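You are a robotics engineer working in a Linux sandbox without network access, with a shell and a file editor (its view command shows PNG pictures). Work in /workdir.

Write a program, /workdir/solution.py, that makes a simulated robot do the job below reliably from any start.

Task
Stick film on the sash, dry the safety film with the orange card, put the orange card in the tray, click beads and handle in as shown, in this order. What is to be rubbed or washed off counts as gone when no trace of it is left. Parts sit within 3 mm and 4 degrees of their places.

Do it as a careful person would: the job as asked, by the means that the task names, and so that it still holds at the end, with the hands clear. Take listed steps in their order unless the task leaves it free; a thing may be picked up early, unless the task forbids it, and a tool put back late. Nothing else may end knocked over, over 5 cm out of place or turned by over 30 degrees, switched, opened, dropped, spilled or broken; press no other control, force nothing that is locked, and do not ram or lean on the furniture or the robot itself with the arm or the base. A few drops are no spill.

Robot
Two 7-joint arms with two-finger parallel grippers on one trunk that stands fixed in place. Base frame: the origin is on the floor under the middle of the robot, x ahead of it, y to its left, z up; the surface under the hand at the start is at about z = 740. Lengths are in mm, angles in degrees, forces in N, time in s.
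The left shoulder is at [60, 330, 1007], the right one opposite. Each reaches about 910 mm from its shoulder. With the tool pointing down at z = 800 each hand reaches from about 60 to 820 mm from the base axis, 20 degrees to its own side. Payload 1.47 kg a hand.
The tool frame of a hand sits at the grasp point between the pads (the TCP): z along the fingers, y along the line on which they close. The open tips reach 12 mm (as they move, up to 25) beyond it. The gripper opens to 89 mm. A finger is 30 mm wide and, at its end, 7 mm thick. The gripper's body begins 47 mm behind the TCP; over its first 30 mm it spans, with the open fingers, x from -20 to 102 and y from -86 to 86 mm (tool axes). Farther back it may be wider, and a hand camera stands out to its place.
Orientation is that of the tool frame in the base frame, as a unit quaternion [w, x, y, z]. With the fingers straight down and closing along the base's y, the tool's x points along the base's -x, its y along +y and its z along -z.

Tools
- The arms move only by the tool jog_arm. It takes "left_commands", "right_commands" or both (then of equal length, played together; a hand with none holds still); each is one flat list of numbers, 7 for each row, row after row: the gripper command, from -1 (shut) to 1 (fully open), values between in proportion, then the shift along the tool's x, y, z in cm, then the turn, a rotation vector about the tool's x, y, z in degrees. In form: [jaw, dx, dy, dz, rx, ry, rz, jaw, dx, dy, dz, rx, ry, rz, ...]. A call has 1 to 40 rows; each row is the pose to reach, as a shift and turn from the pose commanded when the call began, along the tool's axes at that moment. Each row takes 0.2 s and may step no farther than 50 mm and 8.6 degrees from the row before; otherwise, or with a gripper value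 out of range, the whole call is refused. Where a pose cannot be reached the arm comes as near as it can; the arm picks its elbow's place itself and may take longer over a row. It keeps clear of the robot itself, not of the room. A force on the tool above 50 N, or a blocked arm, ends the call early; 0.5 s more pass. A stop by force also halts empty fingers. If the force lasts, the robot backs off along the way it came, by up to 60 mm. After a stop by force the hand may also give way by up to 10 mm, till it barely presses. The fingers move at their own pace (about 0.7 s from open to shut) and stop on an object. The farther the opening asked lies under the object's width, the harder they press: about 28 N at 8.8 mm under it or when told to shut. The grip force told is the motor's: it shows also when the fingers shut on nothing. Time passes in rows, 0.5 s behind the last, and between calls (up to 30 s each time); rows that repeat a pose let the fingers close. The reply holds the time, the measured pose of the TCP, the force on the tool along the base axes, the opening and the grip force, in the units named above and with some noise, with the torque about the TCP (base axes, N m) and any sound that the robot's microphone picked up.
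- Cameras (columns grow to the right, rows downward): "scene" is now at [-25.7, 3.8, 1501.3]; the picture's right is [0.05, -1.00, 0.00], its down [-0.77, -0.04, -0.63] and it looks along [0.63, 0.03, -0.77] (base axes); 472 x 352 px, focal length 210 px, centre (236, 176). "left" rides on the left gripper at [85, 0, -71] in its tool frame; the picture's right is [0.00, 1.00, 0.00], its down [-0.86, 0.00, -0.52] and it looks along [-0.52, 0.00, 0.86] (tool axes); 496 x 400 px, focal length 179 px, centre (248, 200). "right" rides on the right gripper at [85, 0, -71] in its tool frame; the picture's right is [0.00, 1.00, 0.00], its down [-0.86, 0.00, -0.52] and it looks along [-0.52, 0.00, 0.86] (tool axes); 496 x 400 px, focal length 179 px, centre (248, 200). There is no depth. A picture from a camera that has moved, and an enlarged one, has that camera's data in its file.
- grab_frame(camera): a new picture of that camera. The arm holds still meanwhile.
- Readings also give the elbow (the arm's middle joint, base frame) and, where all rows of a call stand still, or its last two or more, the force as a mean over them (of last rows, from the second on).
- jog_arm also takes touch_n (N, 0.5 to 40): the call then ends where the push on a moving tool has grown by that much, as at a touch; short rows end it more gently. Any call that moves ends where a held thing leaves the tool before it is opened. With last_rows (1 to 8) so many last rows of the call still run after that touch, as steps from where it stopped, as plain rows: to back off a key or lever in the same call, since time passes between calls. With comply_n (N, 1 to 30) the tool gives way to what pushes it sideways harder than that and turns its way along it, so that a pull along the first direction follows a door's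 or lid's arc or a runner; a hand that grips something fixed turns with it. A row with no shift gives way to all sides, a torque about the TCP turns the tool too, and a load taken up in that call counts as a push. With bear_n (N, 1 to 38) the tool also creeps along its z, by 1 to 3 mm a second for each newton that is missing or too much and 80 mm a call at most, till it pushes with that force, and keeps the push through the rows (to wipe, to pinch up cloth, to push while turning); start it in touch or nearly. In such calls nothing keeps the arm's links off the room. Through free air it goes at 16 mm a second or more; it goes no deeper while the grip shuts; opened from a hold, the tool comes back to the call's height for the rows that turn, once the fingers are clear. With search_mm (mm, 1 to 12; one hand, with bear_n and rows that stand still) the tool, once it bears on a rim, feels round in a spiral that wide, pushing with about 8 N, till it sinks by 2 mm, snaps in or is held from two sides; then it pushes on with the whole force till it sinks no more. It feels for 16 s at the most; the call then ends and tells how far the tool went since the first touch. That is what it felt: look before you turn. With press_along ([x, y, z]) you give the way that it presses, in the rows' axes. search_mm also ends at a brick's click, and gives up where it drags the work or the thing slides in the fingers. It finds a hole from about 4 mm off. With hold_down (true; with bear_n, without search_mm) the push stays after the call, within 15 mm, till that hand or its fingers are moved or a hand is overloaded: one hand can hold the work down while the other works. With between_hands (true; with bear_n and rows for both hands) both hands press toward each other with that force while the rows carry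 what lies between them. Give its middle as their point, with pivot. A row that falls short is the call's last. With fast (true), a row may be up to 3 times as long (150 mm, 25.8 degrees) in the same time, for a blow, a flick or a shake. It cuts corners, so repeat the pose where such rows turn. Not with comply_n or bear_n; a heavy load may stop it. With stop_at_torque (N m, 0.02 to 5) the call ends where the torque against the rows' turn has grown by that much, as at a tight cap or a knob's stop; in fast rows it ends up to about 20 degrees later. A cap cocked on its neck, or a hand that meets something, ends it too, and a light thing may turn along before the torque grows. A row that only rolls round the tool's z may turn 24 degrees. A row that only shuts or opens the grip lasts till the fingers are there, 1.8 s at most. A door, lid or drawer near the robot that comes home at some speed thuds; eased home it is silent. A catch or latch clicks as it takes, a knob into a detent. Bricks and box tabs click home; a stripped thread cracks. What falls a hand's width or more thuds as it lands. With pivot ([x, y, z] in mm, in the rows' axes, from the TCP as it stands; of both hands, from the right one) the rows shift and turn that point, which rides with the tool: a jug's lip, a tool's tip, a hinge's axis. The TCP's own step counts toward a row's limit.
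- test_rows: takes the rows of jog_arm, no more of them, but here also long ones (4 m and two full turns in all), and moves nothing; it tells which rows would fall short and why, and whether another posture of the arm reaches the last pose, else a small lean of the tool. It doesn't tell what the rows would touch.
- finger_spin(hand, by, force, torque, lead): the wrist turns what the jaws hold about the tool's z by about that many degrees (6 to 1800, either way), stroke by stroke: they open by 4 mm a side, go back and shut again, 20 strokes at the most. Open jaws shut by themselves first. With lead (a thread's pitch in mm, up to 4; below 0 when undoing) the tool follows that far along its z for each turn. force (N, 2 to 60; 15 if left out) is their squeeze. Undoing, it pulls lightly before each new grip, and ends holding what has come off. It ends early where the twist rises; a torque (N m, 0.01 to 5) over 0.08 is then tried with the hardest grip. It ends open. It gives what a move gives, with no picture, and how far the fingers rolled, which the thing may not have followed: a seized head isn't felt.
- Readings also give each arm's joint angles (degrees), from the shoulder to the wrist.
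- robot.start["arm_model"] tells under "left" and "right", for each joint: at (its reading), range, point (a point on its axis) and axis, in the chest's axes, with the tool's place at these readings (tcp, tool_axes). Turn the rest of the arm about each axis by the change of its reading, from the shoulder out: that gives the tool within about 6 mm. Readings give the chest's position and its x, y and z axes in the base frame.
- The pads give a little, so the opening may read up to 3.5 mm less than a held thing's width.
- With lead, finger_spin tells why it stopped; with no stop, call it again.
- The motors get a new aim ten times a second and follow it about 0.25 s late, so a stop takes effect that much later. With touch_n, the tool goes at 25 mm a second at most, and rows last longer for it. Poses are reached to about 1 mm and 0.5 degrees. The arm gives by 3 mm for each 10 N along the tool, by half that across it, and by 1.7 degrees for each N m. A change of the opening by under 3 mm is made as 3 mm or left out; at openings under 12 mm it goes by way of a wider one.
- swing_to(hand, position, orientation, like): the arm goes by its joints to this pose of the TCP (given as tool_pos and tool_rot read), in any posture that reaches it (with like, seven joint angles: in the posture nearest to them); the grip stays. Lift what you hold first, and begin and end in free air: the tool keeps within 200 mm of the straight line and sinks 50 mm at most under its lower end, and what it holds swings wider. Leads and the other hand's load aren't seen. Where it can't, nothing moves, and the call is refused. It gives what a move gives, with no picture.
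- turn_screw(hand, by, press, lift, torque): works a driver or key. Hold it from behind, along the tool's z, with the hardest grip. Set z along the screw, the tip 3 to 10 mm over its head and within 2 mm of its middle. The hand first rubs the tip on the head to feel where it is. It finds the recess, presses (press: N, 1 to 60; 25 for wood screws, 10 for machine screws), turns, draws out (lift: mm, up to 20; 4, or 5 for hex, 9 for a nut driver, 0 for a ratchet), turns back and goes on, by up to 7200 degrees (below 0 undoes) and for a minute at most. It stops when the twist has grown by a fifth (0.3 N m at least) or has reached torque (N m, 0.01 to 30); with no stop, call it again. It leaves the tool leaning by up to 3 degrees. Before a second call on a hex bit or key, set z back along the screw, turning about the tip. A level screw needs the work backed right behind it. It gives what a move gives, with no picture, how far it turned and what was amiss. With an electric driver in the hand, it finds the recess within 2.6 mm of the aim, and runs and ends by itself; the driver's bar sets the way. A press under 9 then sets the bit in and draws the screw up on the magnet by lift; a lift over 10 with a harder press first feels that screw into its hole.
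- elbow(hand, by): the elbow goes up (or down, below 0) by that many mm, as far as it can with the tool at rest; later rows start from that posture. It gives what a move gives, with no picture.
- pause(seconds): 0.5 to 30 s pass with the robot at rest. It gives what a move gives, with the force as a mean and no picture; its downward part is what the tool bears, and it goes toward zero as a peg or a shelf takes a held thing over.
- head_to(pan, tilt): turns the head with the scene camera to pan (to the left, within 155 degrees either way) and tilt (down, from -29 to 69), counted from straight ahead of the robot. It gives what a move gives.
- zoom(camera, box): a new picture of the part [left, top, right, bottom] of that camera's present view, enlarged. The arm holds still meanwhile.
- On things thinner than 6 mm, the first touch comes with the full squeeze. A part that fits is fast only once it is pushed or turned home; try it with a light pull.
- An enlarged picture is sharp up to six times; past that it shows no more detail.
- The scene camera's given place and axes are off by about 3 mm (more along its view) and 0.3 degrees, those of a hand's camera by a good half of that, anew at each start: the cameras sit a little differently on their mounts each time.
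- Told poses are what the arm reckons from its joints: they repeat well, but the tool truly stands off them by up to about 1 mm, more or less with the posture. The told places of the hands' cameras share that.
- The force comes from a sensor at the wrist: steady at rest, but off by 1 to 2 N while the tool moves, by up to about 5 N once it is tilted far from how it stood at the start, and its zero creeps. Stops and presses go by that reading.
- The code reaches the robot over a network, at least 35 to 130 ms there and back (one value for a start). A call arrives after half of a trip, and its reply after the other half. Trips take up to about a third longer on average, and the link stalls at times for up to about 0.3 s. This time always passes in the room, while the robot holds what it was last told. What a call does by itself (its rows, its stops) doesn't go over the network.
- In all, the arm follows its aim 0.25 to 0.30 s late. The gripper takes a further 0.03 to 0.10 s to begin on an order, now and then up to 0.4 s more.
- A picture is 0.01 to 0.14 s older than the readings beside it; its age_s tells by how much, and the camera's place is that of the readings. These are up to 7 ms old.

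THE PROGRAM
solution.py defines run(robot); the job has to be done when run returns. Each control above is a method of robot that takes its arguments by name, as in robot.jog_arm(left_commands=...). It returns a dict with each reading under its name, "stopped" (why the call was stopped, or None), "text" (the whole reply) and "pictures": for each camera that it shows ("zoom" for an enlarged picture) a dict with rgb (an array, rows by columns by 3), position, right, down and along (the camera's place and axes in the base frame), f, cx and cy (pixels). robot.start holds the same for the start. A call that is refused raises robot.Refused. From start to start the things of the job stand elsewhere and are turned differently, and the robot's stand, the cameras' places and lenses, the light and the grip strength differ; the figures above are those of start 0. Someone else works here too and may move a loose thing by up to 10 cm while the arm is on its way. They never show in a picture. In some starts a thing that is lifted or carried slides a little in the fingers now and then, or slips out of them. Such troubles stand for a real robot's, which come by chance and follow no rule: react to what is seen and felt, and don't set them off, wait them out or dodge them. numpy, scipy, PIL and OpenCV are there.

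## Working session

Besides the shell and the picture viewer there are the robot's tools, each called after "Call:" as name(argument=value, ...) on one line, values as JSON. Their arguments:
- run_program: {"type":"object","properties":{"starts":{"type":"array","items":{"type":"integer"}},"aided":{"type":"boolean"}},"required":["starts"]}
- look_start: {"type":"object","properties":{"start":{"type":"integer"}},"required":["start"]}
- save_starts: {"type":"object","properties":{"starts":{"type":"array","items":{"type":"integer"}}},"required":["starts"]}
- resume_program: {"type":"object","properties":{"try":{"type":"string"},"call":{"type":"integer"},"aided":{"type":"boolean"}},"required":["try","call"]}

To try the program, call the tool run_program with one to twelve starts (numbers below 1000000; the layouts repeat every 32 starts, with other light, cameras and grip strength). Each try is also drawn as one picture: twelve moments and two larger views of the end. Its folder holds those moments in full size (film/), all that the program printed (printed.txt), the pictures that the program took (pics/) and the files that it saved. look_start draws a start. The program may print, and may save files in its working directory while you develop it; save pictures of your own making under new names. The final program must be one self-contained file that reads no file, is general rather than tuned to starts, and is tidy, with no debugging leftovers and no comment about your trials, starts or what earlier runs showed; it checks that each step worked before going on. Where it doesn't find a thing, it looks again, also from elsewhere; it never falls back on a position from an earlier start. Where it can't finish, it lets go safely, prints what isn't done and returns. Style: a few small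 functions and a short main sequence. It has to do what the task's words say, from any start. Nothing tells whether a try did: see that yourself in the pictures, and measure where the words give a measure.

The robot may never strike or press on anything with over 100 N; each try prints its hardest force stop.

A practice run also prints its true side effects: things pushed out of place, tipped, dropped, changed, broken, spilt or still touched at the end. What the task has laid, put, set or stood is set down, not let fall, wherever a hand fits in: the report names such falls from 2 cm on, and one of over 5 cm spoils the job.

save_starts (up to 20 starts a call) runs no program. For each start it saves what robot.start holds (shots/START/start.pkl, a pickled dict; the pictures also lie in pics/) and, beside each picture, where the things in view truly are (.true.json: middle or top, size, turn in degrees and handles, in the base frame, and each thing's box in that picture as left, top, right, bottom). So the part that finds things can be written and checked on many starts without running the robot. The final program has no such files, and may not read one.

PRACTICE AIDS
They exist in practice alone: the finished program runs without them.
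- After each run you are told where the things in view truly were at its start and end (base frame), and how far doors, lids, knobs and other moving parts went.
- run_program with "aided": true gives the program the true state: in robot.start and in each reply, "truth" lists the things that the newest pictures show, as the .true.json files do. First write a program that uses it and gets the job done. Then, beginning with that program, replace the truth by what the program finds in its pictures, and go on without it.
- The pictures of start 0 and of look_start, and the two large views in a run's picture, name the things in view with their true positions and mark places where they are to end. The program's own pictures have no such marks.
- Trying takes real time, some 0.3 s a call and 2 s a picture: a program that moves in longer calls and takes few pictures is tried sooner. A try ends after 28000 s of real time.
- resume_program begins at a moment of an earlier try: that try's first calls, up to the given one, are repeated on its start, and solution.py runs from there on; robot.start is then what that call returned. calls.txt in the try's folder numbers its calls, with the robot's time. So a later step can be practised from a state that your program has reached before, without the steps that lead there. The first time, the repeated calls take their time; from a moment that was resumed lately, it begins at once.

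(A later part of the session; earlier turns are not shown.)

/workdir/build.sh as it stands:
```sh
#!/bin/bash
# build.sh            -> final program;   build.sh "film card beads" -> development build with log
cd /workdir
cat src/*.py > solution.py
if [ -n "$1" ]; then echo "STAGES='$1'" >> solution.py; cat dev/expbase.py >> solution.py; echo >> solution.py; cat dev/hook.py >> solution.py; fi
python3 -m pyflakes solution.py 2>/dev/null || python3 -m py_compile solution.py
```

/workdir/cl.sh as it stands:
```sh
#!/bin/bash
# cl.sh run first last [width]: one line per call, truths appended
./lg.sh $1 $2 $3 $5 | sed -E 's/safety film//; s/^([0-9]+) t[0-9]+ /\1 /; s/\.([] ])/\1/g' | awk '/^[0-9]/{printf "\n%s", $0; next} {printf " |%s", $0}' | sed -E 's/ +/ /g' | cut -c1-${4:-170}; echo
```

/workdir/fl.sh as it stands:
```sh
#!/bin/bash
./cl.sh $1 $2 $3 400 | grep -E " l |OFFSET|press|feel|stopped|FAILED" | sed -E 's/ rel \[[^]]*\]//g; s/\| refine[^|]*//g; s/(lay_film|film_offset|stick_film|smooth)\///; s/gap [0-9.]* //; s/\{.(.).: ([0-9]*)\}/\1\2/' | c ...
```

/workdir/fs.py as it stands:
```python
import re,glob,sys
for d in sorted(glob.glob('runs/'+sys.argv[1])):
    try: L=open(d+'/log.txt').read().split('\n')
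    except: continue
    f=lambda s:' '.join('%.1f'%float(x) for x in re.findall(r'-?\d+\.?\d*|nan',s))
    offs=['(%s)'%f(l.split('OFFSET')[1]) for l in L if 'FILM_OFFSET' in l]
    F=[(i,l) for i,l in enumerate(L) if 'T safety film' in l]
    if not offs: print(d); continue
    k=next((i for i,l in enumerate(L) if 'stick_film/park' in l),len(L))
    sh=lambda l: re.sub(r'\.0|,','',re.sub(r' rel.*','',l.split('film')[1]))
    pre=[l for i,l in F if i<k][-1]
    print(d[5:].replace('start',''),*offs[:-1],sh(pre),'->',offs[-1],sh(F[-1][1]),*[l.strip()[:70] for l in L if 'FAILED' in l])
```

Call:
run_program(starts=[97,130,133,134,135,136,137,138,139,140], aided=true)

```text
start 97: the program ran to its end; ended at 169 s after 100 calls; force stops 0; side effects: none; picture: runs/067_start97/film.png
truly, at the start (base frame, mm): safety film middle [644.0, 210.0, 790.0], turned -90.0 degrees; orange card middle [463.0, 135.0, 785.0], turned -90.0 degrees; tray top [458.0, 302.0, 744.0], turned -87.0 degrees; long bead middle [491.0, -311.0, 745.0], turned -4.0 degrees; short bead middle [538.0, -455.0, 745.0], turned -3.0 degrees; long bead middle [738.0, -444.0, 750.0], turned -94.0 degrees; short bead middle [439.0, -118.0, 745.0], turned -1.0 degrees; sash handle middle [788.0, -418.0, 749.0], turned 104.0 degrees; small sash middle [590.0, -100.0, 773.0], turned -90.0 degrees; drip tray middle [458.0, 302.0, 751.0], turned -87.0 degrees
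truly, at the end (base frame, mm): safety film middle [591.0, -101.0, 767.0], turned -90.0 degrees; orange card middle [463.0, 135.0, 785.0], turned -90.0 degrees; tray top [458.0, 302.0, 744.0], turned -87.0 degrees; long bead middle [491.0, -311.0, 745.0], turned -4.0 degrees; short bead middle [538.0, -455.0, 745.0], turned -3.0 degrees; long bead middle [738.0, -444.0, 750.0], turned -94.0 degrees; short bead middle [439.0, -118.0, 745.0], turned -1.0 degrees; sash handle middle [788.0, -418.0, 749.0], turned 104.0 degrees; drip tray middle [458.0, 302.0, 751.0], turned -87.0 degrees

start 130: the program ran to its end; ended at 150 s after 93 calls; force stops 0; side effects: none; picture: runs/067_start130/film.png
truly, at the start (base frame, mm): safety film middle [644.0, 310.0, 790.0], turned -90.0 degrees; orange card middle [463.0, 235.0, 785.0], turned -90.0 degrees; tray top [512.0, 432.0, 744.0], turned -101.0 degrees; long bead middle [666.0, -368.0, 745.0], turned -114.0 degrees; short bead middle [452.0, -220.0, 745.0], turned 71.0 degrees; long bead middle [767.0, -136.0, 745.0], turned -106.0 degrees; short bead middle [428.0, -57.0, 745.0], turned -170.0 degrees; sash handle middle [483.0, -342.0, 749.0], turned -128.0 degrees; drip tray middle [512.0, 432.0, 751.0], turned -101.0 degrees; small sash middle [590.0, 0.0, 773.0], turned -90.0 degrees
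truly, at the end (base frame, mm): safety film middle [589.0, -1.0, 767.0], turned -91.0 degrees; orange card middle [463.0, 235.0, 785.0], turned -90.0 degrees; tray top [512.0, 432.0, 744.0], turned -101.0 degrees; long bead middle [666.0, -368.0, 745.0], turned -114.0 degrees; short bead middle [452.0, -220.0, 745.0], turned 71.0 degrees; long bead middle [767.0, -136.0, 745.0], turned -106.0 degrees; short bead middle [428.0, -57.0, 745.0], turned -170.0 degrees; sash handle middle [483.0, -342.0, 749.0], turned -128.0 degrees; drip tray middle [512.0, 432.0, 751.0], turned -101.0 degrees

start 133: the program ran to its end; ended at 169 s after 99 calls; force stops 0; side effects: none; picture: runs/067_start133/film.png
truly, at the start (base frame, mm): safety film middle [594.0, 260.0, 790.0], turned -90.0 degrees; orange card middle [413.0, 185.0, 785.0], turned -90.0 degrees; tray top [455.0, 372.0, 744.0], turned -56.0 degrees; long bead middle [481.0, -505.0, 745.0], turned -166.0 degrees; short bead middle [396.0, -396.0, 745.0], turned 137.0 degrees; long bead middle [758.0, -382.0, 745.0], turned -26.0 degrees; short bead middle [533.0, -356.0, 745.0], turned 79.0 degrees; sash handle middle [625.0, -327.0, 749.0], turned -94.0 degrees; small sash middle [540.0, -50.0, 773.0], turned -90.0 degrees; drip tray middle [455.0, 372.0, 751.0], turned -56.0 degrees
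truly, at the end (base frame, mm): safety film middle [541.0, -50.0, 767.0], turned -90.0 degrees; orange card middle [413.0, 185.0, 785.0], turned -90.0 degrees; tray top [455.0, 372.0, 744.0], turned -56.0 degrees; long bead middle [481.0, -505.0, 745.0], turned -166.0 degrees; short bead middle [396.0, -396.0, 745.0], turned 137.0 degrees; long bead middle [758.0, -382.0, 745.0], turned -26.0 degrees; short bead middle [533.0, -356.0, 745.0], turned 79.0 degrees; sash handle middle [625.0, -327.0, 749.0], turned -94.0 degrees; drip tray middle [455.0, 372.0, 751.0], turned -56.0 degrees

start 134: the program ran to its end; ended at 148 s after 86 calls; force stops 0; side effects: none; picture: runs/067_start134/film.png
truly, at the start (base frame, mm): safety film middle [644.0, 310.0, 790.0], turned -90.0 degrees; orange card middle [463.0, 235.0, 785.0], turned -90.0 degrees; tray top [524.0, 433.0, 744.0], turned -85.0 degrees; long bead middle [557.0, -244.0, 745.0], turned 159.0 degrees; short bead middle [626.0, -431.0, 745.0], turned 71.0 degrees; long bead middle [698.0, -353.0, 745.0], turned -170.0 degrees; short bead middle [759.0, -135.0, 745.0], turned 174.0 degrees; sash handle middle [437.0, 2.0, 749.0], turned -76.0 degrees; small sash middle [590.0, 0.0, 773.0], turned -90.0 degrees; drip tray middle [524.0, 433.0, 751.0], turned -85.0 degrees
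truly, at the end (base frame, mm): safety film middle [590.0, 0.0, 767.0], turned -90.0 degrees; orange card middle [463.0, 235.0, 785.0], turned -90.0 degrees; tray top [524.0, 433.0, 744.0], turned -85.0 degrees; long bead middle [557.0, -244.0, 745.0], turned 159.0 degrees; short bead middle [626.0, -431.0, 745.0], turned 71.0 degrees; long bead middle [698.0, -353.0, 745.0], turned -170.0 degrees; short bead middle [759.0, -135.0, 745.0], turned 174.0 degrees; sash handle middle [437.0, 2.0, 749.0], turned -76.0 degrees; drip tray middle [524.0, 433.0, 751.0], turned -85.0 degrees

start 135: the program ran to its end; ended at 175 s after 100 calls; force stops 0; side effects: none; picture: runs/067_start135/film.png
truly, at the start (base frame, mm): safety film middle [594.0, 210.0, 790.0], turned -90.0 degrees; orange card middle [413.0, 135.0, 785.0], turned -90.0 degrees; tray top [410.0, 277.0, 744.0], turned -96.0 degrees; long bead middle [643.0, -398.0, 745.0], turned 114.0 degrees; short bead middle [472.0, -369.0, 745.0], turned 89.0 degrees; long bead middle [486.0, -530.0, 745.0], turned 65.0 degrees; short bead middle [588.0, -273.0, 745.0], turned -93.0 degrees; sash handle middle [787.0, -368.0, 749.0], turned 175.0 degrees; small sash middle [540.0, -100.0, 773.0], turned -90.0 degrees; drip tray middle [410.0, 277.0, 751.0], turned -96.0 degrees
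truly, at the end (base frame, mm): safety film middle [540.0, -101.0, 767.0], turned -91.0 degrees; orange card middle [413.0, 135.0, 785.0], turned -90.0 degrees; tray top [410.0, 277.0, 744.0], turned -96.0 degrees; long bead middle [643.0, -398.0, 745.0], turned 114.0 degrees; short bead middle [472.0, -369.0, 745.0], turned 89.0 degrees; long bead middle [486.0, -530.0, 745.0], turned 65.0 degrees; short bead middle [588.0, -273.0, 745.0], turned -93.0 degrees; sash handle middle [787.0, -368.0, 749.0], turned 175.0 degrees; drip tray middle [410.0, 277.0, 751.0], turned -96.0 degrees

start 136: the program ran to its end; ended at 175 s after 100 calls; force stops 0; side effects: none; picture: runs/067_start136/film.png
truly, at the start (base frame, mm): safety film middle [694.0, 210.0, 790.0], turned -90.0 degrees; orange card middle [513.0, 135.0, 785.0], turned -90.0 degrees; tray top [546.0, 328.0, 744.0], turned -84.0 degrees; long bead middle [562.0, -286.0, 745.0], turned 0.0 degrees; short bead middle [686.0, -490.0, 745.0], turned 42.0 degrees; long bead middle [818.0, -237.0, 745.0], turned -82.0 degrees; short bead middle [509.0, -394.0, 745.0], turned -65.0 degrees; sash handle middle [864.0, -429.0, 749.0], turned 79.0 degrees
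truly, at the end (base frame, mm): safety film middle [640.0, -101.0, 767.0], turned -90.0 degrees; orange card middle [513.0, 135.0, 785.0], turned -90.0 degrees; tray top [546.0, 328.0, 744.0], turned -84.0 degrees; long bead middle [562.0, -286.0, 745.0], turned 0.0 degrees; short bead middle [686.0, -490.0, 745.0], turned 42.0 degrees; long bead middle [818.0, -237.0, 745.0], turned -82.0 degrees; short bead middle [509.0, -394.0, 745.0], turned -65.0 degrees; sash handle middle [864.0, -429.0, 749.0], turned 79.0 degrees; drip tray middle [546.0, 328.0, 751.0], turned -84.0 degrees

start 137: the program ran to its end; ended at 139 s after 87 calls; force stops 0; side effects: none; picture: runs/067_start137/film.png
truly, at the start (base frame, mm): safety film middle [694.0, 310.0, 790.0], turned -90.0 degrees; orange card middle [513.0, 235.0, 785.0], turned -90.0 degrees; tray top [521.0, 414.0, 744.0], turned -102.0 degrees; long bead middle [560.0, -447.0, 745.0], turned -78.0 degrees; short bead middle [799.0, -334.0, 745.0], turned -170.0 degrees; long bead middle [674.0, -205.0, 745.0], turned -175.0 degrees; short bead middle [705.0, -311.0, 745.0], turned -143.0 degrees; sash handle middle [479.0, -224.0, 749.0], turned -102.0 degrees; drip tray middle [521.0, 414.0, 751.0], turned -102.0 degrees; small sash middle [640.0, 0.0, 773.0], turned -90.0 degrees
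truly, at the end (base frame, mm): safety film middle [639.0, -1.0, 767.0], turned -91.0 degrees; orange card middle [513.0, 235.0, 785.0], turned -90.0 degrees; tray top [521.0, 414.0, 744.0], turned -102.0 degrees; long bead middle [560.0, -447.0, 745.0], turned -78.0 degrees; short bead middle [799.0, -334.0, 745.0], turned -170.0 degrees; long bead middle [674.0, -205.0, 745.0], turned -175.0 degrees; short bead middle [705.0, -311.0, 745.0], turned -143.0 degrees; sash handle middle [479.0, -224.0, 749.0], turned -102.0 degrees; drip tray middle [521.0, 414.0, 751.0], turned -102.0 degrees

start 138: the program ran to its end; ended at 139 s after 87 calls; force stops 0; side effects: none; picture: runs/067_start138/film.png
truly, at the start (base frame, mm): safety film middle [644.0, 160.0, 790.0], turned -90.0 degrees; orange card middle [463.0, 85.0, 785.0], turned -90.0 degrees; tray top [461.0, 249.0, 744.0], turned -81.0 degrees; long bead middle [508.0, -594.0, 745.0], turned -180.0 degrees; short bead middle [706.0, -483.0, 745.0], turned -129.0 degrees; long bead middle [490.0, -348.0, 745.0], turned 176.0 degrees; short bead middle [437.0, -444.0, 745.0], turned 58.0 degrees; sash handle middle [525.0, -453.0, 749.0], turned 84.0 degrees; drip tray middle [461.0, 249.0, 751.0], turned -81.0 degrees; small sash middle [590.0, -150.0, 773.0], turned -90.0 degrees
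truly, at the end (base frame, mm): safety film middle [589.0, -151.0, 767.0], turned -90.0 degrees; orange card middle [463.0, 85.0, 785.0], turned -90.0 degrees; tray top [461.0, 249.0, 744.0], turned -81.0 degrees; long bead middle [508.0, -594.0, 745.0], turned -180.0 degrees; short bead middle [706.0, -483.0, 745.0], turned -129.0 degrees; long bead middle [490.0, -348.0, 745.0], turned 176.0 degrees; short bead middle [437.0, -444.0, 745.0], turned 58.0 degrees; sash handle middle [525.0, -453.0, 749.0], turned 84.0 degrees; drip tray middle [461.0, 249.0, 751.0], turned -81.0 degrees

start 139: the program ran to its end; ended at 168 s after 98 calls; force stops 0; side effects: none; picture: runs/067_start139/film.png
truly, at the start (base frame, mm): safety film middle [594.0, 210.0, 790.0], turned -90.0 degrees; orange card middle [413.0, 135.0, 785.0], turned -90.0 degrees; tray top [453.0, 336.0, 744.0], turned -99.0 degrees; long bead middle [531.0, -474.0, 745.0], turned 113.0 degrees; short bead middle [481.0, -305.0, 745.0], turned 79.0 degrees; long bead middle [625.0, -447.0, 745.0], turned 91.0 degrees; short bead middle [709.0, -316.0, 745.0], turned 2.0 degrees; sash handle middle [410.0, -413.0, 749.0], turned 10.0 degrees; small sash middle [540.0, -100.0, 773.0], turned -90.0 degrees; drip tray middle [453.0, 336.0, 751.0], turned -99.0 degrees
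truly, at the end (base frame, mm): safety film middle [541.0, -102.0, 767.0], turned -90.0 degrees; orange card middle [413.0, 135.0, 785.0], turned -90.0 degrees; tray top [453.0, 336.0, 744.0], turned -99.0 degrees; long bead middle [531.0, -474.0, 745.0], turned 113.0 degrees; short bead middle [481.0, -305.0, 745.0], turned 79.0 degrees; long bead middle [625.0, -447.0, 745.0], turned 91.0 degrees; short bead middle [709.0, -316.0, 745.0], turned 2.0 degrees; sash handle middle [410.0, -413.0, 749.0], turned 10.0 degrees; drip tray middle [453.0, 336.0, 751.0], turned -99.0 degrees

start 140: the program ran to its end; ended at 183 s after 114 calls; force stops 0; side effects: none; picture: runs/067_start140/film.png
truly, at the start (base frame, mm): safety film middle [644.0, 260.0, 790.0], turned -90.0 degrees; orange card middle [463.0, 185.0, 785.0], turned -90.0 degrees; tray top [481.0, 383.0, 744.0], turned -68.0 degrees; long bead middle [562.0, -332.0, 745.0], turned -170.0 degrees; short bead middle [531.0, -257.0, 745.0], turned 103.0 degrees; long bead middle [793.0, -402.0, 745.0], turned -11.0 degrees; short bead middle [444.0, -158.0, 745.0], turned 180.0 degrees; sash handle middle [624.0, -424.0, 749.0], turned -171.0 degrees; drip tray middle [481.0, 383.0, 751.0], turned -68.0 degrees; small sash middle [590.0, -50.0, 773.0], turned -90.0 degrees
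truly, at the end (base frame, mm): safety film middle [590.0, -50.0, 767.0], turned -90.0 degrees; orange card middle [463.0, 185.0, 785.0], turned -90.0 degrees; tray top [481.0, 383.0, 744.0], turned -68.0 degrees; long bead middle [562.0, -332.0, 745.0], turned -170.0 degrees; short bead middle [531.0, -257.0, 745.0], turned 103.0 degrees; long bead middle [793.0, -402.0, 745.0], turned -11.0 degrees; short bead middle [444.0, -158.0, 745.0], turned 180.0 degrees; sash handle middle [624.0, -424.0, 749.0], turned -171.0 degrees; drip tray middle [481.0, 383.0, 751.0], turned -68.0 degrees
```

```bash
cd /workdir; python3 fs.py '067*'
```

```text
067_130 (-0.8 -0.4 -0.9) (-0.7 -0.4 -1.0) (-0.7 -0.4 -1.0) (-0.2 -0.4 -0.7)  (589 -1 768) -91 4 (766 770) -> (-0.1 -0.4 -0.6)  (589 -1 767) -91 0 (766 767)
067_133 (nan nan nan) (1.2 0.0 -0.5)  (541 -50 768) -90 4 (766 770) -> (1.4 0.1 -0.2)  (541 -50 767) -90 0 (766 767)
067_134 (1.0 -0.8 0.1)  (590 -1 768) -90 4 (766 770) -> (0.8 -0.6 -0.0)  (590 0 767) -90 0 (766 767)
067_135 (-1.2 -0.6 -0.8) (0.5 -0.4 -0.8)  (540 -101 769) -91 5 (766 771) -> (0.5 -0.3 -0.8)  (540 -101 767) -91 0 (766 767)
067_136 (0.3 -0.6 -0.3) (-0.0 -0.7 -0.3)  (640 -101 768) -90 3 (766 769) -> (0.2 -0.5 -0.2)  (640 -101 767) -90 0 (766 767)
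067_137 (-0.1 -0.5 -0.7)  (639 -1 768) -91 3 (766 769) -> (-0.1 -0.5 -0.6)  (639 -1 767) -91 0 (766 767)
067_138 (-0.2 -0.4 -0.4)  (589 -151 768) -90 3 (766 770) -> (-0.1 -0.5 -0.5)  (589 -151 767) -90 0 (766 767)
067_139 (0.4 -0.5 -0.2) (0.4 -0.8 -0.2)  (541 -102 769) -90 4 (766 771) -> (0.4 -1.1 -0.1)  (541 -102 767) -90 0 (766 767)
067_140 (1.4 -1.4 0.8) (1.6 -1.4 1.0) (1.3 -1.3 0.8) (1.3 -1.3 0.8) (1.3 -1.4 0.8) (1.2 -1.5 0.8) (1.3 -1.4 0.9) (1.3 -1.4 0.8) (-0.3 -0.2 -0.1)  (590 -50 768) -90 3 (766 770) -> (-0.3 -0.0 -0.0)  (590 -50 767) -90 0 (766 767)
067_97 (1.0 -0.3 -0.6) (0.7 -0.4 -0.5)  (591 -101 769) -90 4 (766 771) -> (0.8 -0.2 -0.4)  (591 -101 767) -90 0 (766 767)
```

```bash
cd /workdir; ./build.sh dev; cat rs.sh; cat slips.py | head -30
```

```text
#!/bin/bash
# rescue summary: run first last width
./cl.sh $1 $2 $3 500 | grep -E "descend/feel|clear_sash/(grip|is_fast|press)|FALLEN|DESCEND|DROPPED|drop/grip|set_down/(grip)|stopped|FAILED|take/grip" | sed -E 's/ rel \[[^]]*\]//g; s/ ?\| T (\([^|]*|tray[^|]*|[a-z]* bead \([-0-9]*, [-0-9]*, 777\)[^|]*)//g; s/ r (clear_sash\/|fallen_part\/|sash_view\/)/ /; s/\{[^}]*\} //' | grep -v "gap 3[12][.0-9]* *$" | cut -c1-${4:-170}
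import re,glob,sys
for d in sorted(glob.glob('runs/'+sys.argv[1])):
    try: L=open(d+'/log.txt').read().split('\n')
    except: continue
    calls=[i for i,l in enumerate(L) if re.match(r'\d',l)]
    for k,i in enumerate(calls):
        if 'left the tool' in L[i] or 'thud' in L[i]:
            sh=lambda l: re.sub(r' +',' ',re.sub(r'F .*','',l)).replace('fit_bead/','')
            P=lambda l: re.sub(r' +',' ',re.search(r'\[.*?\]',l).group(0))
            T=[l for l in L[i+1:calls[min(k+8,len(calls)-1)]] if l.strip().startswith('T ')][:1]
            print(d[5:],'from',P(L[calls[k-1]]),'->',sh(L[i]),'thud' if 'thud' in L[i] else '',re.sub(r' rel.*','',T[0].strip()) if T else '')
```

Call:
run_program(starts=[160,161,162,163,164,165,166,167,168,169,170,171], aided=true)

```text
start 160: the program ran to its end; ended at 660 s after 442 calls; force stops 0; side effects: none; picture: runs/068_start160/film.png
truly, at the start (base frame, mm): safety film middle [644.0, 210.0, 790.0], turned -90.0 degrees; orange card middle [463.0, 135.0, 785.0], turned -90.0 degrees; tray top [512.0, 312.0, 744.0], turned -102.0 degrees; long bead middle [779.0, -457.0, 745.0], turned -91.0 degrees; short bead middle [423.0, -88.0, 745.0], turned -173.0 degrees; long bead middle [735.0, -357.0, 745.0], turned -88.0 degrees; short bead middle [438.0, -338.0, 745.0], turned 168.0 degrees; sash handle middle [617.0, -383.0, 749.0], turned 42.0 degrees; drip tray middle [512.0, 312.0, 751.0], turned -102.0 degrees; small sash middle [590.0, -100.0, 773.0], turned -90.0 degrees
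truly, at the end (base frame, mm): safety film middle [590.0, -100.0, 767.0], turned -90.0 degrees; orange card middle [506.0, 290.0, 747.0], turned 168.0 degrees; tray top [512.0, 312.0, 744.0], turned -102.0 degrees; long bead middle [526.0, -100.0, 777.0], turned 90.0 degrees; short bead middle [590.0, -194.0, 777.0], turned 90.0 degrees; long bead middle [654.0, -100.0, 777.0], turned 90.0 degrees; short bead middle [590.0, -6.0, 777.0], turned 90.0 degrees; sash handle middle [502.0, -98.0, 794.0], turned -90.0 degrees; drip tray middle [512.0, 312.0, 751.0], turned -102.0 degrees
At 528 s: the bead is not between the fingers.
Done.

start 161: the program ran to its end; ended at 637 s after 430 calls; force stops 0; side effects: none; picture: runs/068_start161/film.png
truly, at the start (base frame, mm): safety film middle [644.0, 210.0, 790.0], turned -90.0 degrees; orange card middle [463.0, 135.0, 785.0], turned -90.0 degrees; tray top [458.0, 302.0, 744.0], turned -87.0 degrees; long bead middle [491.0, -311.0, 745.0], turned -4.0 degrees; short bead middle [538.0, -455.0, 745.0], turned -3.0 degrees; long bead middle [738.0, -444.0, 750.0], turned -94.0 degrees; short bead middle [439.0, -118.0, 745.0], turned -1.0 degrees; sash handle middle [788.0, -418.0, 749.0], turned 104.0 degrees; small sash middle [590.0, -100.0, 773.0], turned -90.0 degrees; drip tray middle [458.0, 302.0, 751.0], turned -87.0 degrees
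truly, at the end (base frame, mm): safety film middle [591.0, -101.0, 767.0], turned -90.0 degrees; orange card middle [459.0, 279.0, 747.0], turned -177.0 degrees; tray top [458.0, 302.0, 744.0], turned -87.0 degrees; long bead middle [654.0, -100.0, 777.0], turned -90.0 degrees; short bead middle [590.0, -6.0, 777.0], turned -90.0 degrees; long bead middle [526.0, -100.0, 777.0], turned 90.0 degrees; short bead middle [590.0, -195.0, 777.0], turned -90.0 degrees; sash handle middle [502.0, -98.0, 794.0], turned -90.0 degrees; drip tray middle [458.0, 302.0, 751.0], turned -87.0 degrees
At 567 s: stopped (right hand): the held thing left the tool; the commanded pose is now the measured one.
At 592 s: stopped in row 1 (right hand): the held thing left the tool; the commanded pose is now the measured one.
Done.

start 162: the program ran to its end; ended at 791 s after 498 calls; force stops 0; side effects: none; picture: runs/068_start162/film.png
truly, at the start (base frame, mm): safety film middle [644.0, 310.0, 790.0], turned -90.0 degrees; orange card middle [463.0, 235.0, 785.0], turned -90.0 degrees; tray top [513.0, 432.0, 744.0], turned -101.0 degrees; long bead middle [665.0, -368.0, 745.0], turned -114.0 degrees; short bead middle [452.0, -220.0, 745.0], turned 71.0 degrees; long bead middle [767.0, -136.0, 745.0], turned -106.0 degrees; short bead middle [428.0, -57.0, 745.0], turned -170.0 degrees; sash handle middle [483.0, -343.0, 749.0], turned -128.0 degrees; small sash middle [590.0, 0.0, 773.0], turned -90.0 degrees; drip tray middle [513.0, 432.0, 751.0], turned -101.0 degrees
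truly, at the end (base frame, mm): safety film middle [591.0, 0.0, 769.0], turned -91.0 degrees; orange card middle [509.0, 409.0, 747.0], turned 169.0 degrees; tray top [513.0, 432.0, 744.0], turned -101.0 degrees; long bead middle [675.0, -358.0, 750.0], turned -117.0 degrees; short bead middle [452.0, -220.0, 745.0], turned 71.0 degrees; long bead middle [767.0, -136.0, 745.0], turned -106.0 degrees; short bead middle [428.0, -57.0, 745.0], turned -170.0 degrees; sash handle middle [483.0, -343.0, 749.0], turned -128.0 degrees; drip tray middle [513.0, 432.0, 751.0], turned -101.0 degrees
At 323 s: the bead did not click in.
At 375 s: stopped in row 4 (right hand): the held thing left the tool; the commanded pose is now the measured one.
At 403 s: stopped (right hand): the held thing left the tool; the commanded pose is now the measured one.
At 505 s: the bead did not click in.
At 630 s: the bead did not click in.
At 758 s: the bead did not click in.
Not done: the far long bead, the near long bead, the left short bead, the right short bead, the handle

start 163: the program ran to its end; ended at 858 s after 557 calls; force stops 0; side effects: none; picture: runs/068_start163/film.png
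truly, at the start (base frame, mm): safety film middle [594.0, 160.0, 790.0], turned -90.0 degrees; orange card middle [413.0, 85.0, 785.0], turned -90.0 degrees; tray top [434.0, 233.0, 744.0], turned -89.0 degrees; long bead middle [592.0, -569.0, 745.0], turned 17.0 degrees; short bead middle [380.0, -224.0, 745.0], turned 164.0 degrees; long bead middle [678.0, -410.0, 745.0], turned 67.0 degrees; short bead middle [590.0, -411.0, 745.0], turned 9.0 degrees; sash handle middle [497.0, -393.0, 749.0], turned -44.0 degrees; drip tray middle [434.0, 233.0, 751.0], turned -89.0 degrees; small sash middle [540.0, -150.0, 773.0], turned -90.0 degrees
truly, at the end (base frame, mm): safety film middle [542.0, -149.0, 769.0], turned -90.0 degrees; orange card middle [434.0, 209.0, 747.0], turned -179.0 degrees; tray top [434.0, 233.0, 744.0], turned -89.0 degrees; long bead middle [596.0, -552.0, 750.0], turned -1.0 degrees; short bead middle [380.0, -224.0, 745.0], turned 164.0 degrees; long bead middle [684.0, -409.0, 750.0], turned 68.0 degrees; short bead middle [590.0, -411.0, 745.0], turned 9.0 degrees; sash handle middle [497.0, -393.0, 749.0], turned -44.0 degrees; drip tray middle [434.0, 233.0, 751.0], turned -89.0 degrees
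At 226 s: stopped (right hand): the held thing left the tool; the commanded pose is now the measured one.
At 332 s: the bead did not click in.
At 461 s: the bead did not click in.
At 583 s: the bead did not click in.
At 705 s: the bead did not click in.
At 827 s: the bead did not click in.
Not done: the far long bead, the near long bead, the left short bead, the right short bead, the handle

start 164: the program ran to its end; ended at 634 s after 410 calls; force stops 0; side effects: none; picture: runs/068_start164/film.png
truly, at the start (base frame, mm): safety film middle [644.0, 260.0, 790.0], turned -90.0 degrees; orange card middle [463.0, 185.0, 785.0], turned -90.0 degrees; tray top [508.0, 372.0, 744.0], turned -115.0 degrees; long bead middle [442.0, -283.0, 745.0], turned 100.0 degrees; short bead middle [421.0, -57.0, 745.0], turned 6.0 degrees; long bead middle [756.0, -291.0, 745.0], turned 71.0 degrees; short bead middle [577.0, -354.0, 745.0], turned 85.0 degrees; sash handle middle [598.0, -428.0, 749.0], turned -153.0 degrees; drip tray middle [508.0, 372.0, 751.0], turned -115.0 degrees
truly, at the end (base frame, mm): safety film middle [590.0, -51.0, 767.0], turned -91.0 degrees; orange card middle [499.0, 350.0, 747.0], turned 155.0 degrees; tray top [508.0, 372.0, 744.0], turned -115.0 degrees; long bead middle [654.0, -50.0, 777.0], turned -90.0 degrees; short bead middle [590.0, -144.0, 777.0], turned -90.0 degrees; long bead middle [525.0, -50.0, 777.0], turned 90.0 degrees; short bead middle [590.0, 44.0, 777.0], turned 90.0 degrees; sash handle middle [501.0, -48.0, 794.0], turned -89.0 degrees; drip tray middle [508.0, 372.0, 751.0], turned -115.0 degrees
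Done.

start 165: the program ran to its end; ended at 606 s after 390 calls; force stops 0; side effects: none; picture: runs/068_start165/film.png
truly, at the start (base frame, mm): safety film middle [594.0, 260.0, 790.0], turned -90.0 degrees; orange card middle [413.0, 185.0, 785.0], turned -90.0 degrees; tray top [455.0, 372.0, 744.0], turned -56.0 degrees; long bead middle [481.0, -505.0, 745.0], turned -166.0 degrees; short bead middle [396.0, -396.0, 745.0], turned 137.0 degrees; long bead middle [758.0, -382.0, 745.0], turned -26.0 degrees; short bead middle [533.0, -356.0, 745.0], turned 79.0 degrees; sash handle middle [625.0, -327.0, 749.0], turned -94.0 degrees; drip tray middle [455.0, 372.0, 751.0], turned -56.0 degrees; small sash middle [540.0, -50.0, 773.0], turned -90.0 degrees
truly, at the end (base frame, mm): safety film middle [541.0, -50.0, 767.0], turned -90.0 degrees; orange card middle [467.0, 352.0, 747.0], turned -145.0 degrees; tray top [455.0, 372.0, 744.0], turned -55.0 degrees; long bead middle [604.0, -49.0, 777.0], turned 90.0 degrees; short bead middle [540.0, -143.0, 777.0], turned 90.0 degrees; long bead middle [476.0, -49.0, 777.0], turned -90.0 degrees; short bead middle [540.0, 45.0, 777.0], turned 90.0 degrees; sash handle middle [452.0, -47.0, 794.0], turned -90.0 degrees; drip tray middle [455.0, 372.0, 751.0], turned -55.0 degrees
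Done.

start 166: the program ran to its end; ended at 1003 s after 640 calls; force stops 0; side effects: none; picture: runs/068_start166/film.png
truly, at the start (base frame, mm): safety film middle [644.0, 310.0, 790.0], turned -90.0 degrees; orange card middle [463.0, 235.0, 785.0], turned -90.0 degrees; tray top [524.0, 433.0, 744.0], turned -84.0 degrees; long bead middle [557.0, -244.0, 745.0], turned 159.0 degrees; short bead middle [626.0, -430.0, 745.0], turned 71.0 degrees; long bead middle [698.0, -353.0, 745.0], turned -170.0 degrees; short bead middle [759.0, -135.0, 745.0], turned 174.0 degrees; sash handle middle [437.0, 2.0, 749.0], turned -76.0 degrees; small sash middle [590.0, 0.0, 773.0], turned -90.0 degrees; drip tray middle [524.0, 433.0, 751.0], turned -84.0 degrees
truly, at the end (base frame, mm): safety film middle [592.0, 1.0, 769.0], turned -90.0 degrees; orange card middle [526.0, 409.0, 747.0], turned -175.0 degrees; tray top [524.0, 433.0, 744.0], turned -85.0 degrees; long bead middle [588.0, -239.0, 750.0], turned 159.0 degrees; short bead middle [626.0, -430.0, 745.0], turned 71.0 degrees; long bead middle [698.0, -353.0, 745.0], turned -170.0 degrees; short bead middle [759.0, -135.0, 745.0], turned 174.0 degrees; sash handle middle [437.0, 2.0, 749.0], turned -76.0 degrees; drip tray middle [524.0, 433.0, 751.0], turned -85.0 degrees
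At 362 s: the bead did not click in.
At 484 s: the bead did not click in.
At 607 s: the bead did not click in.
At 725 s: the bead did not click in.
At 849 s: the bead did not click in.
At 970 s: the bead did not click in.
Not done: the far long bead, the near long bead, the left short bead, the right short bead, the handle

start 167: the program ran to its end; ended at 668 s after 410 calls; force stops 0; side effects: none; picture: runs/068_start167/film.png
truly, at the start (base frame, mm): safety film middle [594.0, 210.0, 790.0], turned -90.0 degrees; orange card middle [413.0, 135.0, 785.0], turned -90.0 degrees; tray top [410.0, 277.0, 744.0], turned -96.0 degrees; long bead middle [643.0, -398.0, 745.0], turned 114.0 degrees; short bead middle [472.0, -369.0, 745.0], turned 89.0 degrees; long bead middle [486.0, -530.0, 745.0], turned 65.0 degrees; short bead middle [588.0, -273.0, 745.0], turned -93.0 degrees; sash handle middle [787.0, -368.0, 749.0], turned 175.0 degrees; small sash middle [540.0, -100.0, 773.0], turned -90.0 degrees; drip tray middle [410.0, 277.0, 751.0], turned -96.0 degrees
truly, at the end (base frame, mm): safety film middle [539.0, -101.0, 767.0], turned -90.0 degrees; orange card middle [409.0, 254.0, 747.0], turned 173.0 degrees; tray top [410.0, 277.0, 744.0], turned -96.0 degrees; long bead middle [604.0, -100.0, 777.0], turned 90.0 degrees; short bead middle [540.0, -194.0, 777.0], turned 90.0 degrees; long bead middle [475.0, -100.0, 777.0], turned -90.0 degrees; short bead middle [540.0, -6.0, 777.0], turned -90.0 degrees; sash handle middle [451.0, -98.0, 794.0], turned -90.0 degrees; drip tray middle [410.0, 277.0, 751.0], turned -96.0 degrees
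Done.

start 168: the program ran to its end; ended at 684 s after 456 calls; force stops 0; side effects: none; picture: runs/068_start168/film.png
truly, at the start (base frame, mm): safety film middle [694.0, 210.0, 790.0], turned -90.0 degrees; orange card middle [513.0, 135.0, 785.0], turned -90.0 degrees; tray top [546.0, 328.0, 744.0], turned -84.0 degrees; long bead middle [562.0, -286.0, 745.0], turned 0.0 degrees; short bead middle [687.0, -490.0, 745.0], turned 42.0 degrees; long bead middle [818.0, -237.0, 745.0], turned -82.0 degrees; short bead middle [509.0, -393.0, 745.0], turned -65.0 degrees; sash handle middle [864.0, -429.0, 749.0], turned 79.0 degrees; drip tray middle [546.0, 328.0, 751.0], turned -84.0 degrees
truly, at the end (base frame, mm): safety film middle [639.0, -101.0, 767.0], turned -90.0 degrees; orange card middle [546.0, 304.0, 747.0], turned -174.0 degrees; tray top [546.0, 328.0, 744.0], turned -84.0 degrees; long bead middle [704.0, -100.0, 777.0], turned -90.0 degrees; short bead middle [640.0, -6.0, 777.0], turned 90.0 degrees; long bead middle [575.0, -100.0, 777.0], turned -90.0 degrees; short bead middle [640.0, -194.0, 777.0], turned -90.0 degrees; sash handle middle [551.0, -98.0, 794.0], turned -89.0 degrees; drip tray middle [546.0, 328.0, 751.0], turned -84.0 degrees
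At 525 s: the bead is not between the fingers.
Done.

start 169: the program ran to its end; ended at 699 s after 449 calls; force stops 0; side effects: none; picture: runs/068_start169/film.png
truly, at the start (base frame, mm): safety film middle [694.0, 310.0, 790.0], turned -90.0 degrees; orange card middle [513.0, 235.0, 785.0], turned -90.0 degrees; tray top [521.0, 414.0, 744.0], turned -103.0 degrees; long bead middle [559.0, -447.0, 745.0], turned -78.0 degrees; short bead middle [798.0, -334.0, 745.0], turned -170.0 degrees; long bead middle [674.0, -205.0, 745.0], turned -175.0 degrees; short bead middle [705.0, -311.0, 745.0], turned -143.0 degrees; sash handle middle [479.0, -225.0, 749.0], turned -102.0 degrees; drip tray middle [521.0, 414.0, 751.0], turned -103.0 degrees
truly, at the end (base frame, mm): safety film middle [641.0, -1.0, 767.0], turned -90.0 degrees; orange card middle [517.0, 390.0, 747.0], turned 167.0 degrees; tray top [521.0, 413.0, 744.0], turned -103.0 degrees; long bead middle [576.0, 0.0, 777.0], turned -90.0 degrees; short bead middle [640.0, -94.0, 777.0], turned -90.0 degrees; long bead middle [704.0, 0.0, 777.0], turned 90.0 degrees; short bead middle [640.0, 94.0, 777.0], turned -90.0 degrees; sash handle middle [551.0, 2.0, 794.0], turned -90.0 degrees; drip tray middle [521.0, 413.0, 751.0], turned -103.0 degrees
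At 567 s: stopped (right hand): the held thing left the tool; the commanded pose is now the measured one.
Done.

start 170: the program ran to its end; ended at 962 s after 630 calls; force stops 0; side effects: none; picture: runs/068_start170/film.png
truly, at the start (base frame, mm): safety film middle [644.0, 160.0, 790.0], turned -90.0 degrees; orange card middle [463.0, 85.0, 785.0], turned -90.0 degrees; tray top [461.0, 249.0, 744.0], turned -81.0 degrees; long bead middle [508.0, -594.0, 745.0], turned -180.0 degrees; short bead middle [706.0, -483.0, 745.0], turned -129.0 degrees; long bead middle [490.0, -348.0, 745.0], turned 176.0 degrees; short bead middle [437.0, -444.0, 745.0], turned 58.0 degrees; sash handle middle [525.0, -453.0, 749.0], turned 84.0 degrees; small sash middle [590.0, -150.0, 773.0], turned -90.0 degrees; drip tray middle [461.0, 249.0, 751.0], turned -81.0 degrees
truly, at the end (base frame, mm): safety film middle [589.0, -152.0, 767.0], turned -90.0 degrees; orange card middle [464.0, 224.0, 747.0], turned -171.0 degrees; tray top [462.0, 248.0, 744.0], turned -81.0 degrees; long bead middle [654.0, -150.0, 777.0], turned 90.0 degrees; short bead middle [590.0, -244.0, 777.0], turned -90.0 degrees; long bead middle [525.0, -150.0, 777.0], turned 90.0 degrees; short bead middle [590.0, -56.0, 777.0], turned 90.0 degrees; sash handle middle [501.0, -148.0, 794.0], turned -90.0 degrees; drip tray middle [462.0, 248.0, 751.0], turned -81.0 degrees
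At 460 s: the bead is not between the fingers.
At 666 s: stopped in row 4 (right hand): the held thing left the tool; the commanded pose is now the measured one.
Done.

start 171: the program ran to its end; ended at 622 s after 384 calls; force stops 0; side effects: none; picture: runs/068_start171/film.png
truly, at the start (base frame, mm): safety film middle [594.0, 210.0, 790.0], turned -90.0 degrees; orange card middle [413.0, 135.0, 785.0], turned -90.0 degrees; tray top [453.0, 336.0, 744.0], turned -99.0 degrees; long bead middle [531.0, -474.0, 745.0], turned 113.0 degrees; short bead middle [481.0, -305.0, 745.0], turned 79.0 degrees; long bead middle [625.0, -447.0, 745.0], turned 91.0 degrees; short bead middle [709.0, -316.0, 745.0], turned 2.0 degrees; sash handle middle [410.0, -413.0, 749.0], turned 10.0 degrees; small sash middle [540.0, -100.0, 773.0], turned -90.0 degrees; drip tray middle [453.0, 336.0, 751.0], turned -99.0 degrees
truly, at the end (base frame, mm): safety film middle [540.0, -101.0, 767.0], turned -90.0 degrees; orange card middle [449.0, 313.0, 747.0], turned 171.0 degrees; tray top [453.0, 336.0, 744.0], turned -99.0 degrees; long bead middle [476.0, -100.0, 777.0], turned 90.0 degrees; short bead middle [540.0, -6.0, 777.0], turned 90.0 degrees; long bead middle [605.0, -100.0, 777.0], turned -90.0 degrees; short bead middle [541.0, -194.0, 777.0], turned -90.0 degrees; sash handle middle [452.0, -98.0, 794.0], turned -91.0 degrees; drip tray middle [453.0, 336.0, 751.0], turned -99.0 degrees
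Done.
```

```bash
cd /workdir; python3 fs.py '068*' | cut -c1-220; for s in 162 163 166; do ./fl.sh 068_start$s 40 110 | grep -vE "swing|rise|look_from|picture \[[^|]*$" | awk '/take_card|survey/{exit} {print}' | head -36; echo; done
```

```text
068_160 (-0.4 -0.6 -0.6)  (590 -100 768) -90 2 (766 769) -> (-0.1 -0.4 -0.4)  (589 -100 767) -91 0 (766 767) FAILED the bead is not between the fingers
068_161 (0.6 -0.5 -0.5)  (590 -101 769) -90 4 (766 771) -> (0.8 -0.3 -0.4)  (590 -100 767) -90 0 (766 767) FAILED stopped (right hand): the held thing left the tool; the command FAILED stopped in row 1 (right hand): the 
068_162 (-0.3 -0.6 -0.1)  (590 -1 769) -91 5 (766 771) -> (0.8 -0.3 -0.7)  (591 -1 769) -91 5 (766 771) FAILED the bead did not click in FAILED stopped in row 4 (right hand): the held thing left the tool; th FAILED stopp
068_163 (0.7 -0.2 0.6)  (541 -149 769) -90 6 (766 771) -> (1.7 0.4 0.3)  (542 -150 769) -90 6 (766 771) FAILED stopped (right hand): the held thing left the tool; the command FAILED the bead did not click in FAILED the b
068_164 (nan nan nan) (0.3 -0.6 -0.7)  (590 -51 767) -91 2 (766 768) -> (0.4 -0.6 -0.8)  (591 -51 767) -91 0 (766 767)
068_165 (1.5 -0.7 0.2)  (541 -50 768) -90 2 (766 769) -> (1.5 -0.4 0.0)  (542 -50 767) -90 0 (766 767)
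068_166 (1.9 0.3 0.9) (1.9 0.1 1.0) (1.9 0.2 0.9) (1.6 -1.2 0.6) (1.4 -1.2 0.6) (1.4 -1.3 0.6) (1.4 -1.2 0.6) (1.5 -1.2 0.7) (1.6 0.0 0.3)  (591 1 769) -90 5 (766 771) -> (2.2 0.5 0.2)  (592 1 769) -90 5 (766 771) FAILED
068_167 (0.1 -1.2 -0.3)  (540 -102 767) -90 1 (766 768) -> (0.2 -1.0 -0.4)  (539 -101 767) -91 0 (766 767)
068_168 (-0.3 -0.8 -0.5)  (640 -101 768) -90 4 (766 770) -> (0.1 -0.8 -0.2)  (639 -101 767) -90 0 (766 767) FAILED the bead is not between the fingers
068_169 (1.4 -0.8 0.1)  (641 -1 769) -90 4 (766 771) -> (1.4 -0.7 0.1)  (641 -2 767) -90 0 (766 767) FAILED stopped (right hand): the held thing left the tool; the command
068_170 (0.9 -0.3 2.0) (1.0 -0.2 1.9) (1.0 -0.2 1.8) (1.0 -0.2 1.7) (1.0 -0.2 1.7) (1.0 -0.2 1.7) (1.0 -0.2 1.7) (1.0 -0.2 1.7) (-1.0 3.3 -0.6) (0.3 -2.5 0.1) (0.1 -2.3 -0.5) (-0.1 -0.7 -0.5)  (590 -152 769) -90 5 (766 7
068_171 (-0.4 -0.5 -0.7)  (539 -101 768) -91 4 (766 770) -> (-0.2 -0.5 -0.5)  (540 -101 767) -91 0 (766 767)
40 l unroll_film/go [532.8 67.7 811.4] F [0 1 -2] | T (592, 1, 789) -87 19 (766, 811)
41 l unroll_film/feel t2 [533.1 66.9 803.8] F [0 0 -1] | T (590, -1, 785) -89 13 (766, 804)
44 r picture [532.4 -88.4 929.7] F [0 0 0] | FILM_OFFSET [-0.32 -0.59 -0.15]
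48 r touch/feel t3 [635.5 -72 791.5] F [0 0 0] TOUCH | T (590, -1, 785) -91 7 (766, 803)
49 r press_film/press b7 [636.1 -71.7 791.2] F [-2 -1 7] | T (590, -1, 785) -91 8 (766, 803)
54 r touch/feel t3 [634.6 -33.5 791.4] F [0 0 1] TOUCH
55 r press_film/press b7 [635.2 -33.2 791.1] F [-3 -2 7] 
56 l grip [532.8 66.9 803.8] F [0 0 -2] | T (590, -1, 783) -91 8 (766, 799)
57 l go [494.6 67.7 836.1] F [0 0 -2] | T (590, -1, 769) -91 5 (766, 771)
60 l go [494.6 251.7 941] F [0 0 -1] 
66 r touch/feel t3 [633.9 74.1 791.6] F [0 0 1] TOUCH
67 r press_film/press b7 [634.2 74.3 791.5] F [-2 -2 7] 
72 r touch/feel t3 [545.2 74.5 791.5] F [0 0 1] TOUCH
73 r press_film/press b7 [545.6 74.8 791.3] F [-3 -1 6] 
78 r touch/feel t3 [545.8 -72.4 791.3] F [0 0 1] TOUCH
79 r press_film/press b7 [545.9 -72.3 791.2] F [-4 -2 8] 
85 r picture [531.9 -86.8 929.8] F [0 0 1] | FILM_OFFSET [0.78 -0.28 -0.73]
89 l look_down/picture [480.1 301.2 1073.6] F [0 0 0] | match 0.76 [461.7 236 0] 749
92 l look_down/picture [393.3 236 962.1] F [0 0 0] | match 0.85 [465.7 236 -2] 819 

40 l unroll_film/go [481.8 -83 811.9] F [-1 -1 0] | T (541, -150, 789) -89 15 (766, 811)
41 l unroll_film/feel t2 [481.9 -82.2 802.8] F [0 -1 0] | T (541, -149, 784) -89 7 (766, 802)
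44 r picture [483.2 -237.6 929.9] F [0 0 0] | FILM_OFFSET [0.72 -0.18 0.63]
48 r touch/feel t3 [586 -221.9 791.7] F [0 0 0] TOUCH | T (542, -149, 784) -90 6 (766, 802)
49 r press_film/press b7 [586.4 -221.8 791.1] F [-4 -1 8] | T (542, -149, 784) -89 5 (766, 802)
54 r touch/feel t3 [585.8 -184.2 791.3] F [0 0 0] TOUCH
55 r press_film/press b7 [585.9 -184.1 791.2] F [-4 -1 7] 
56 l grip [482 -82.2 803] F [0 -1 0] | T (542, -149, 782) -90 6 (766, 798)
57 l go [443.6 -82.1 834.9] F [0 -2 0] | T (541, -149, 769) -90 6 (766, 771)
60 l go [443 100.8 940.7] F [0 -1 0] 
66 r touch/feel t3 [585.7 -75.8 791.1] F [0 0 0] TOUCH
67 r press_film/press b7 [586 -75.6 790.9] F [-2 -2 6] 
71 r touch/feel t3 [495.5 -76.3 791.3] F [0 0 1] TOUCH
72 r press_film/press b7 [495.7 -76.3 791.2] F [-2 0 6] 
77 r touch/feel t3 [496.2 -222.5 791.4] F [0 0 0] TOUCH
78 r press_film/press b7 [496.3 -222.4 791.3] F [-3 -1 7] 
84 r picture [482.5 -238.1 928.6] F [0 0 0] | FILM_OFFSET [1.68 0.38 0.31]
88 l look_down/picture [431.2 149.9 1073.2] F [0 0 0] | match 0.74 [409.1 83.9 0] 749
91 l look_down/picture [341 83.9 961.8] F [0 0 0] | match 0.90 [415.1 83.9 2] 819 

40 l unroll_film/go [533.5 67 811.5] F [-1 0 0] | T (593, 0, 789) -89 13 (766, 812)
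41 l unroll_film/feel t2 [534 68.6 804.8] F [-1 1 0] TOUCH | T (592, 1, 786) -90 7 (766, 805)
44 r picture [531.8 -85.3 929.4] F [0 0 0] | FILM_OFFSET [1.95 0.26 0.9]
45 l align_film [533.5 67.9 804.4] F [-2 3 0] | T (592, 1, 785) -89 7 (766, 804)
46 r picture [531.9 -85.4 929.4] F [0 0 0] | FILM_OFFSET [1.88 0.15 1]
47 l align_film [533.6 67.9 804.3] F [-3 3 0] 
48 r picture [531.9 -85.3 929.4] F [0 0 0] | FILM_OFFSET [1.85 0.17 0.94]
49 l align_film [533.9 65.6 805.1] F [-3 2 0] | T (592, -1, 786) -89 1 (766, 805)
50 r picture [531.9 -85.4 929.4] F [0 0 0] | T (592, -1, 785) -89 1 (766, 805) | FILM_OFFSET [1.55 -1.18 0.55]
51 l align_film [533.5 65.4 804.9] F [-1 1 0] | T (592, -1, 786) -89 2 (766, 805)
52 r picture [531.9 -85.4 929.4] F [0 0 0] | FILM_OFFSET [1.4 -1.24 0.59]
53 l align_film [533.4 65.4 804.8] F [-1 1 0] | T (592, -1, 785) -89 2 (766, 804)
54 r picture [531.9 -85.4 929.4] F [0 0 0] | FILM_OFFSET [1.41 -1.26 0.61]
55 l align_film [533.4 65.5 804.8] F [-1 1 0] | T (592, -1, 785) -89 1 (766, 804)
56 r picture [531.9 -85.4 929.4] F [0 0 0] | FILM_OFFSET [1.45 -1.2 0.63]
57 l align_film [533.4 65.5 804.8] F [-1 1 0] 
58 r picture [531.9 -85.4 929.4] F [0 0 0] | FILM_OFFSET [1.5 -1.19 0.68]
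60 l go [536 -45 907] F [0 0 0] | T (595, -61, 836) -106 68 (766, 906)
61 l unroll_film/go [536.9 -43 987.4] F [0 0 0] | T (601, -74, 923) -95 58 (859, 987)
62 l unroll_film/go [536.5 -42.3 941.1] F [0 0 0] | T (601, -69, 875) -95 61 (811, 940)
63 l unroll_film/go [534.6 -3.4 916.8] F [0 1 0] | T (599, -30, 851) -95 61 (786, 916)
64 l unroll_film/go [533.9 29.8 886.1] F [0 0 0] | T (593, -15, 826) -99 52 (766, 885)
65 l unroll_film/go [533.6 51.5 851] F [0 0 0] | T (590, -8, 808) -99 41 (766, 850)
66 l unroll_film/go [533.1 62.9 818.2] F [0 0 0] | T (592, -3, 792) -93 25 (766, 817)
67 l unroll_film/go [532.4 65.5 812.2] F [0 0 0] | T (591, -1, 789) -91 13 (766, 811)
68 l unroll_film/feel t2 [533.5 66.8 802.1] F [0 0 0] | T (592, 0, 784) -90 5 (766, 801)
71 r picture [532.5 -88.1 930.8] F [0 0 0] | FILM_OFFSET [1.6 0.01 0.35]
75 r touch/feel t3 [635.6 -71.9 791.7] F [0 0 1] TOUCH | T (591, 1, 784) -90 5 (766, 802)
76 r press_film/press b7 [635.9 -71.7 791.6] F [-4 -2 7] 
81 r touch/feel t3 [635.8 -34.3 791.6] F [0 0 0] TOUCH
82 r press_film/press b7 [635.9 -34.2 791.5] F [-2 -2 7] 
83 l grip [532.4 67.8 802.5] F [0 0 0] | T (591, 1, 782) -90 5 (766, 797)
84 l go [494.2 68.6 834.7] F [0 0 0] | T (591, 1, 769) -90 5 (766, 771)
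87 l go [494.1 250.7 940.3] F [0 0 0] 
93 r touch/feel t3 [635.3 74 792] F [0 0 1] TOUCH
94 r press_film/press b7 [635.3 74 791.9] F [-1 -2 8] 
```

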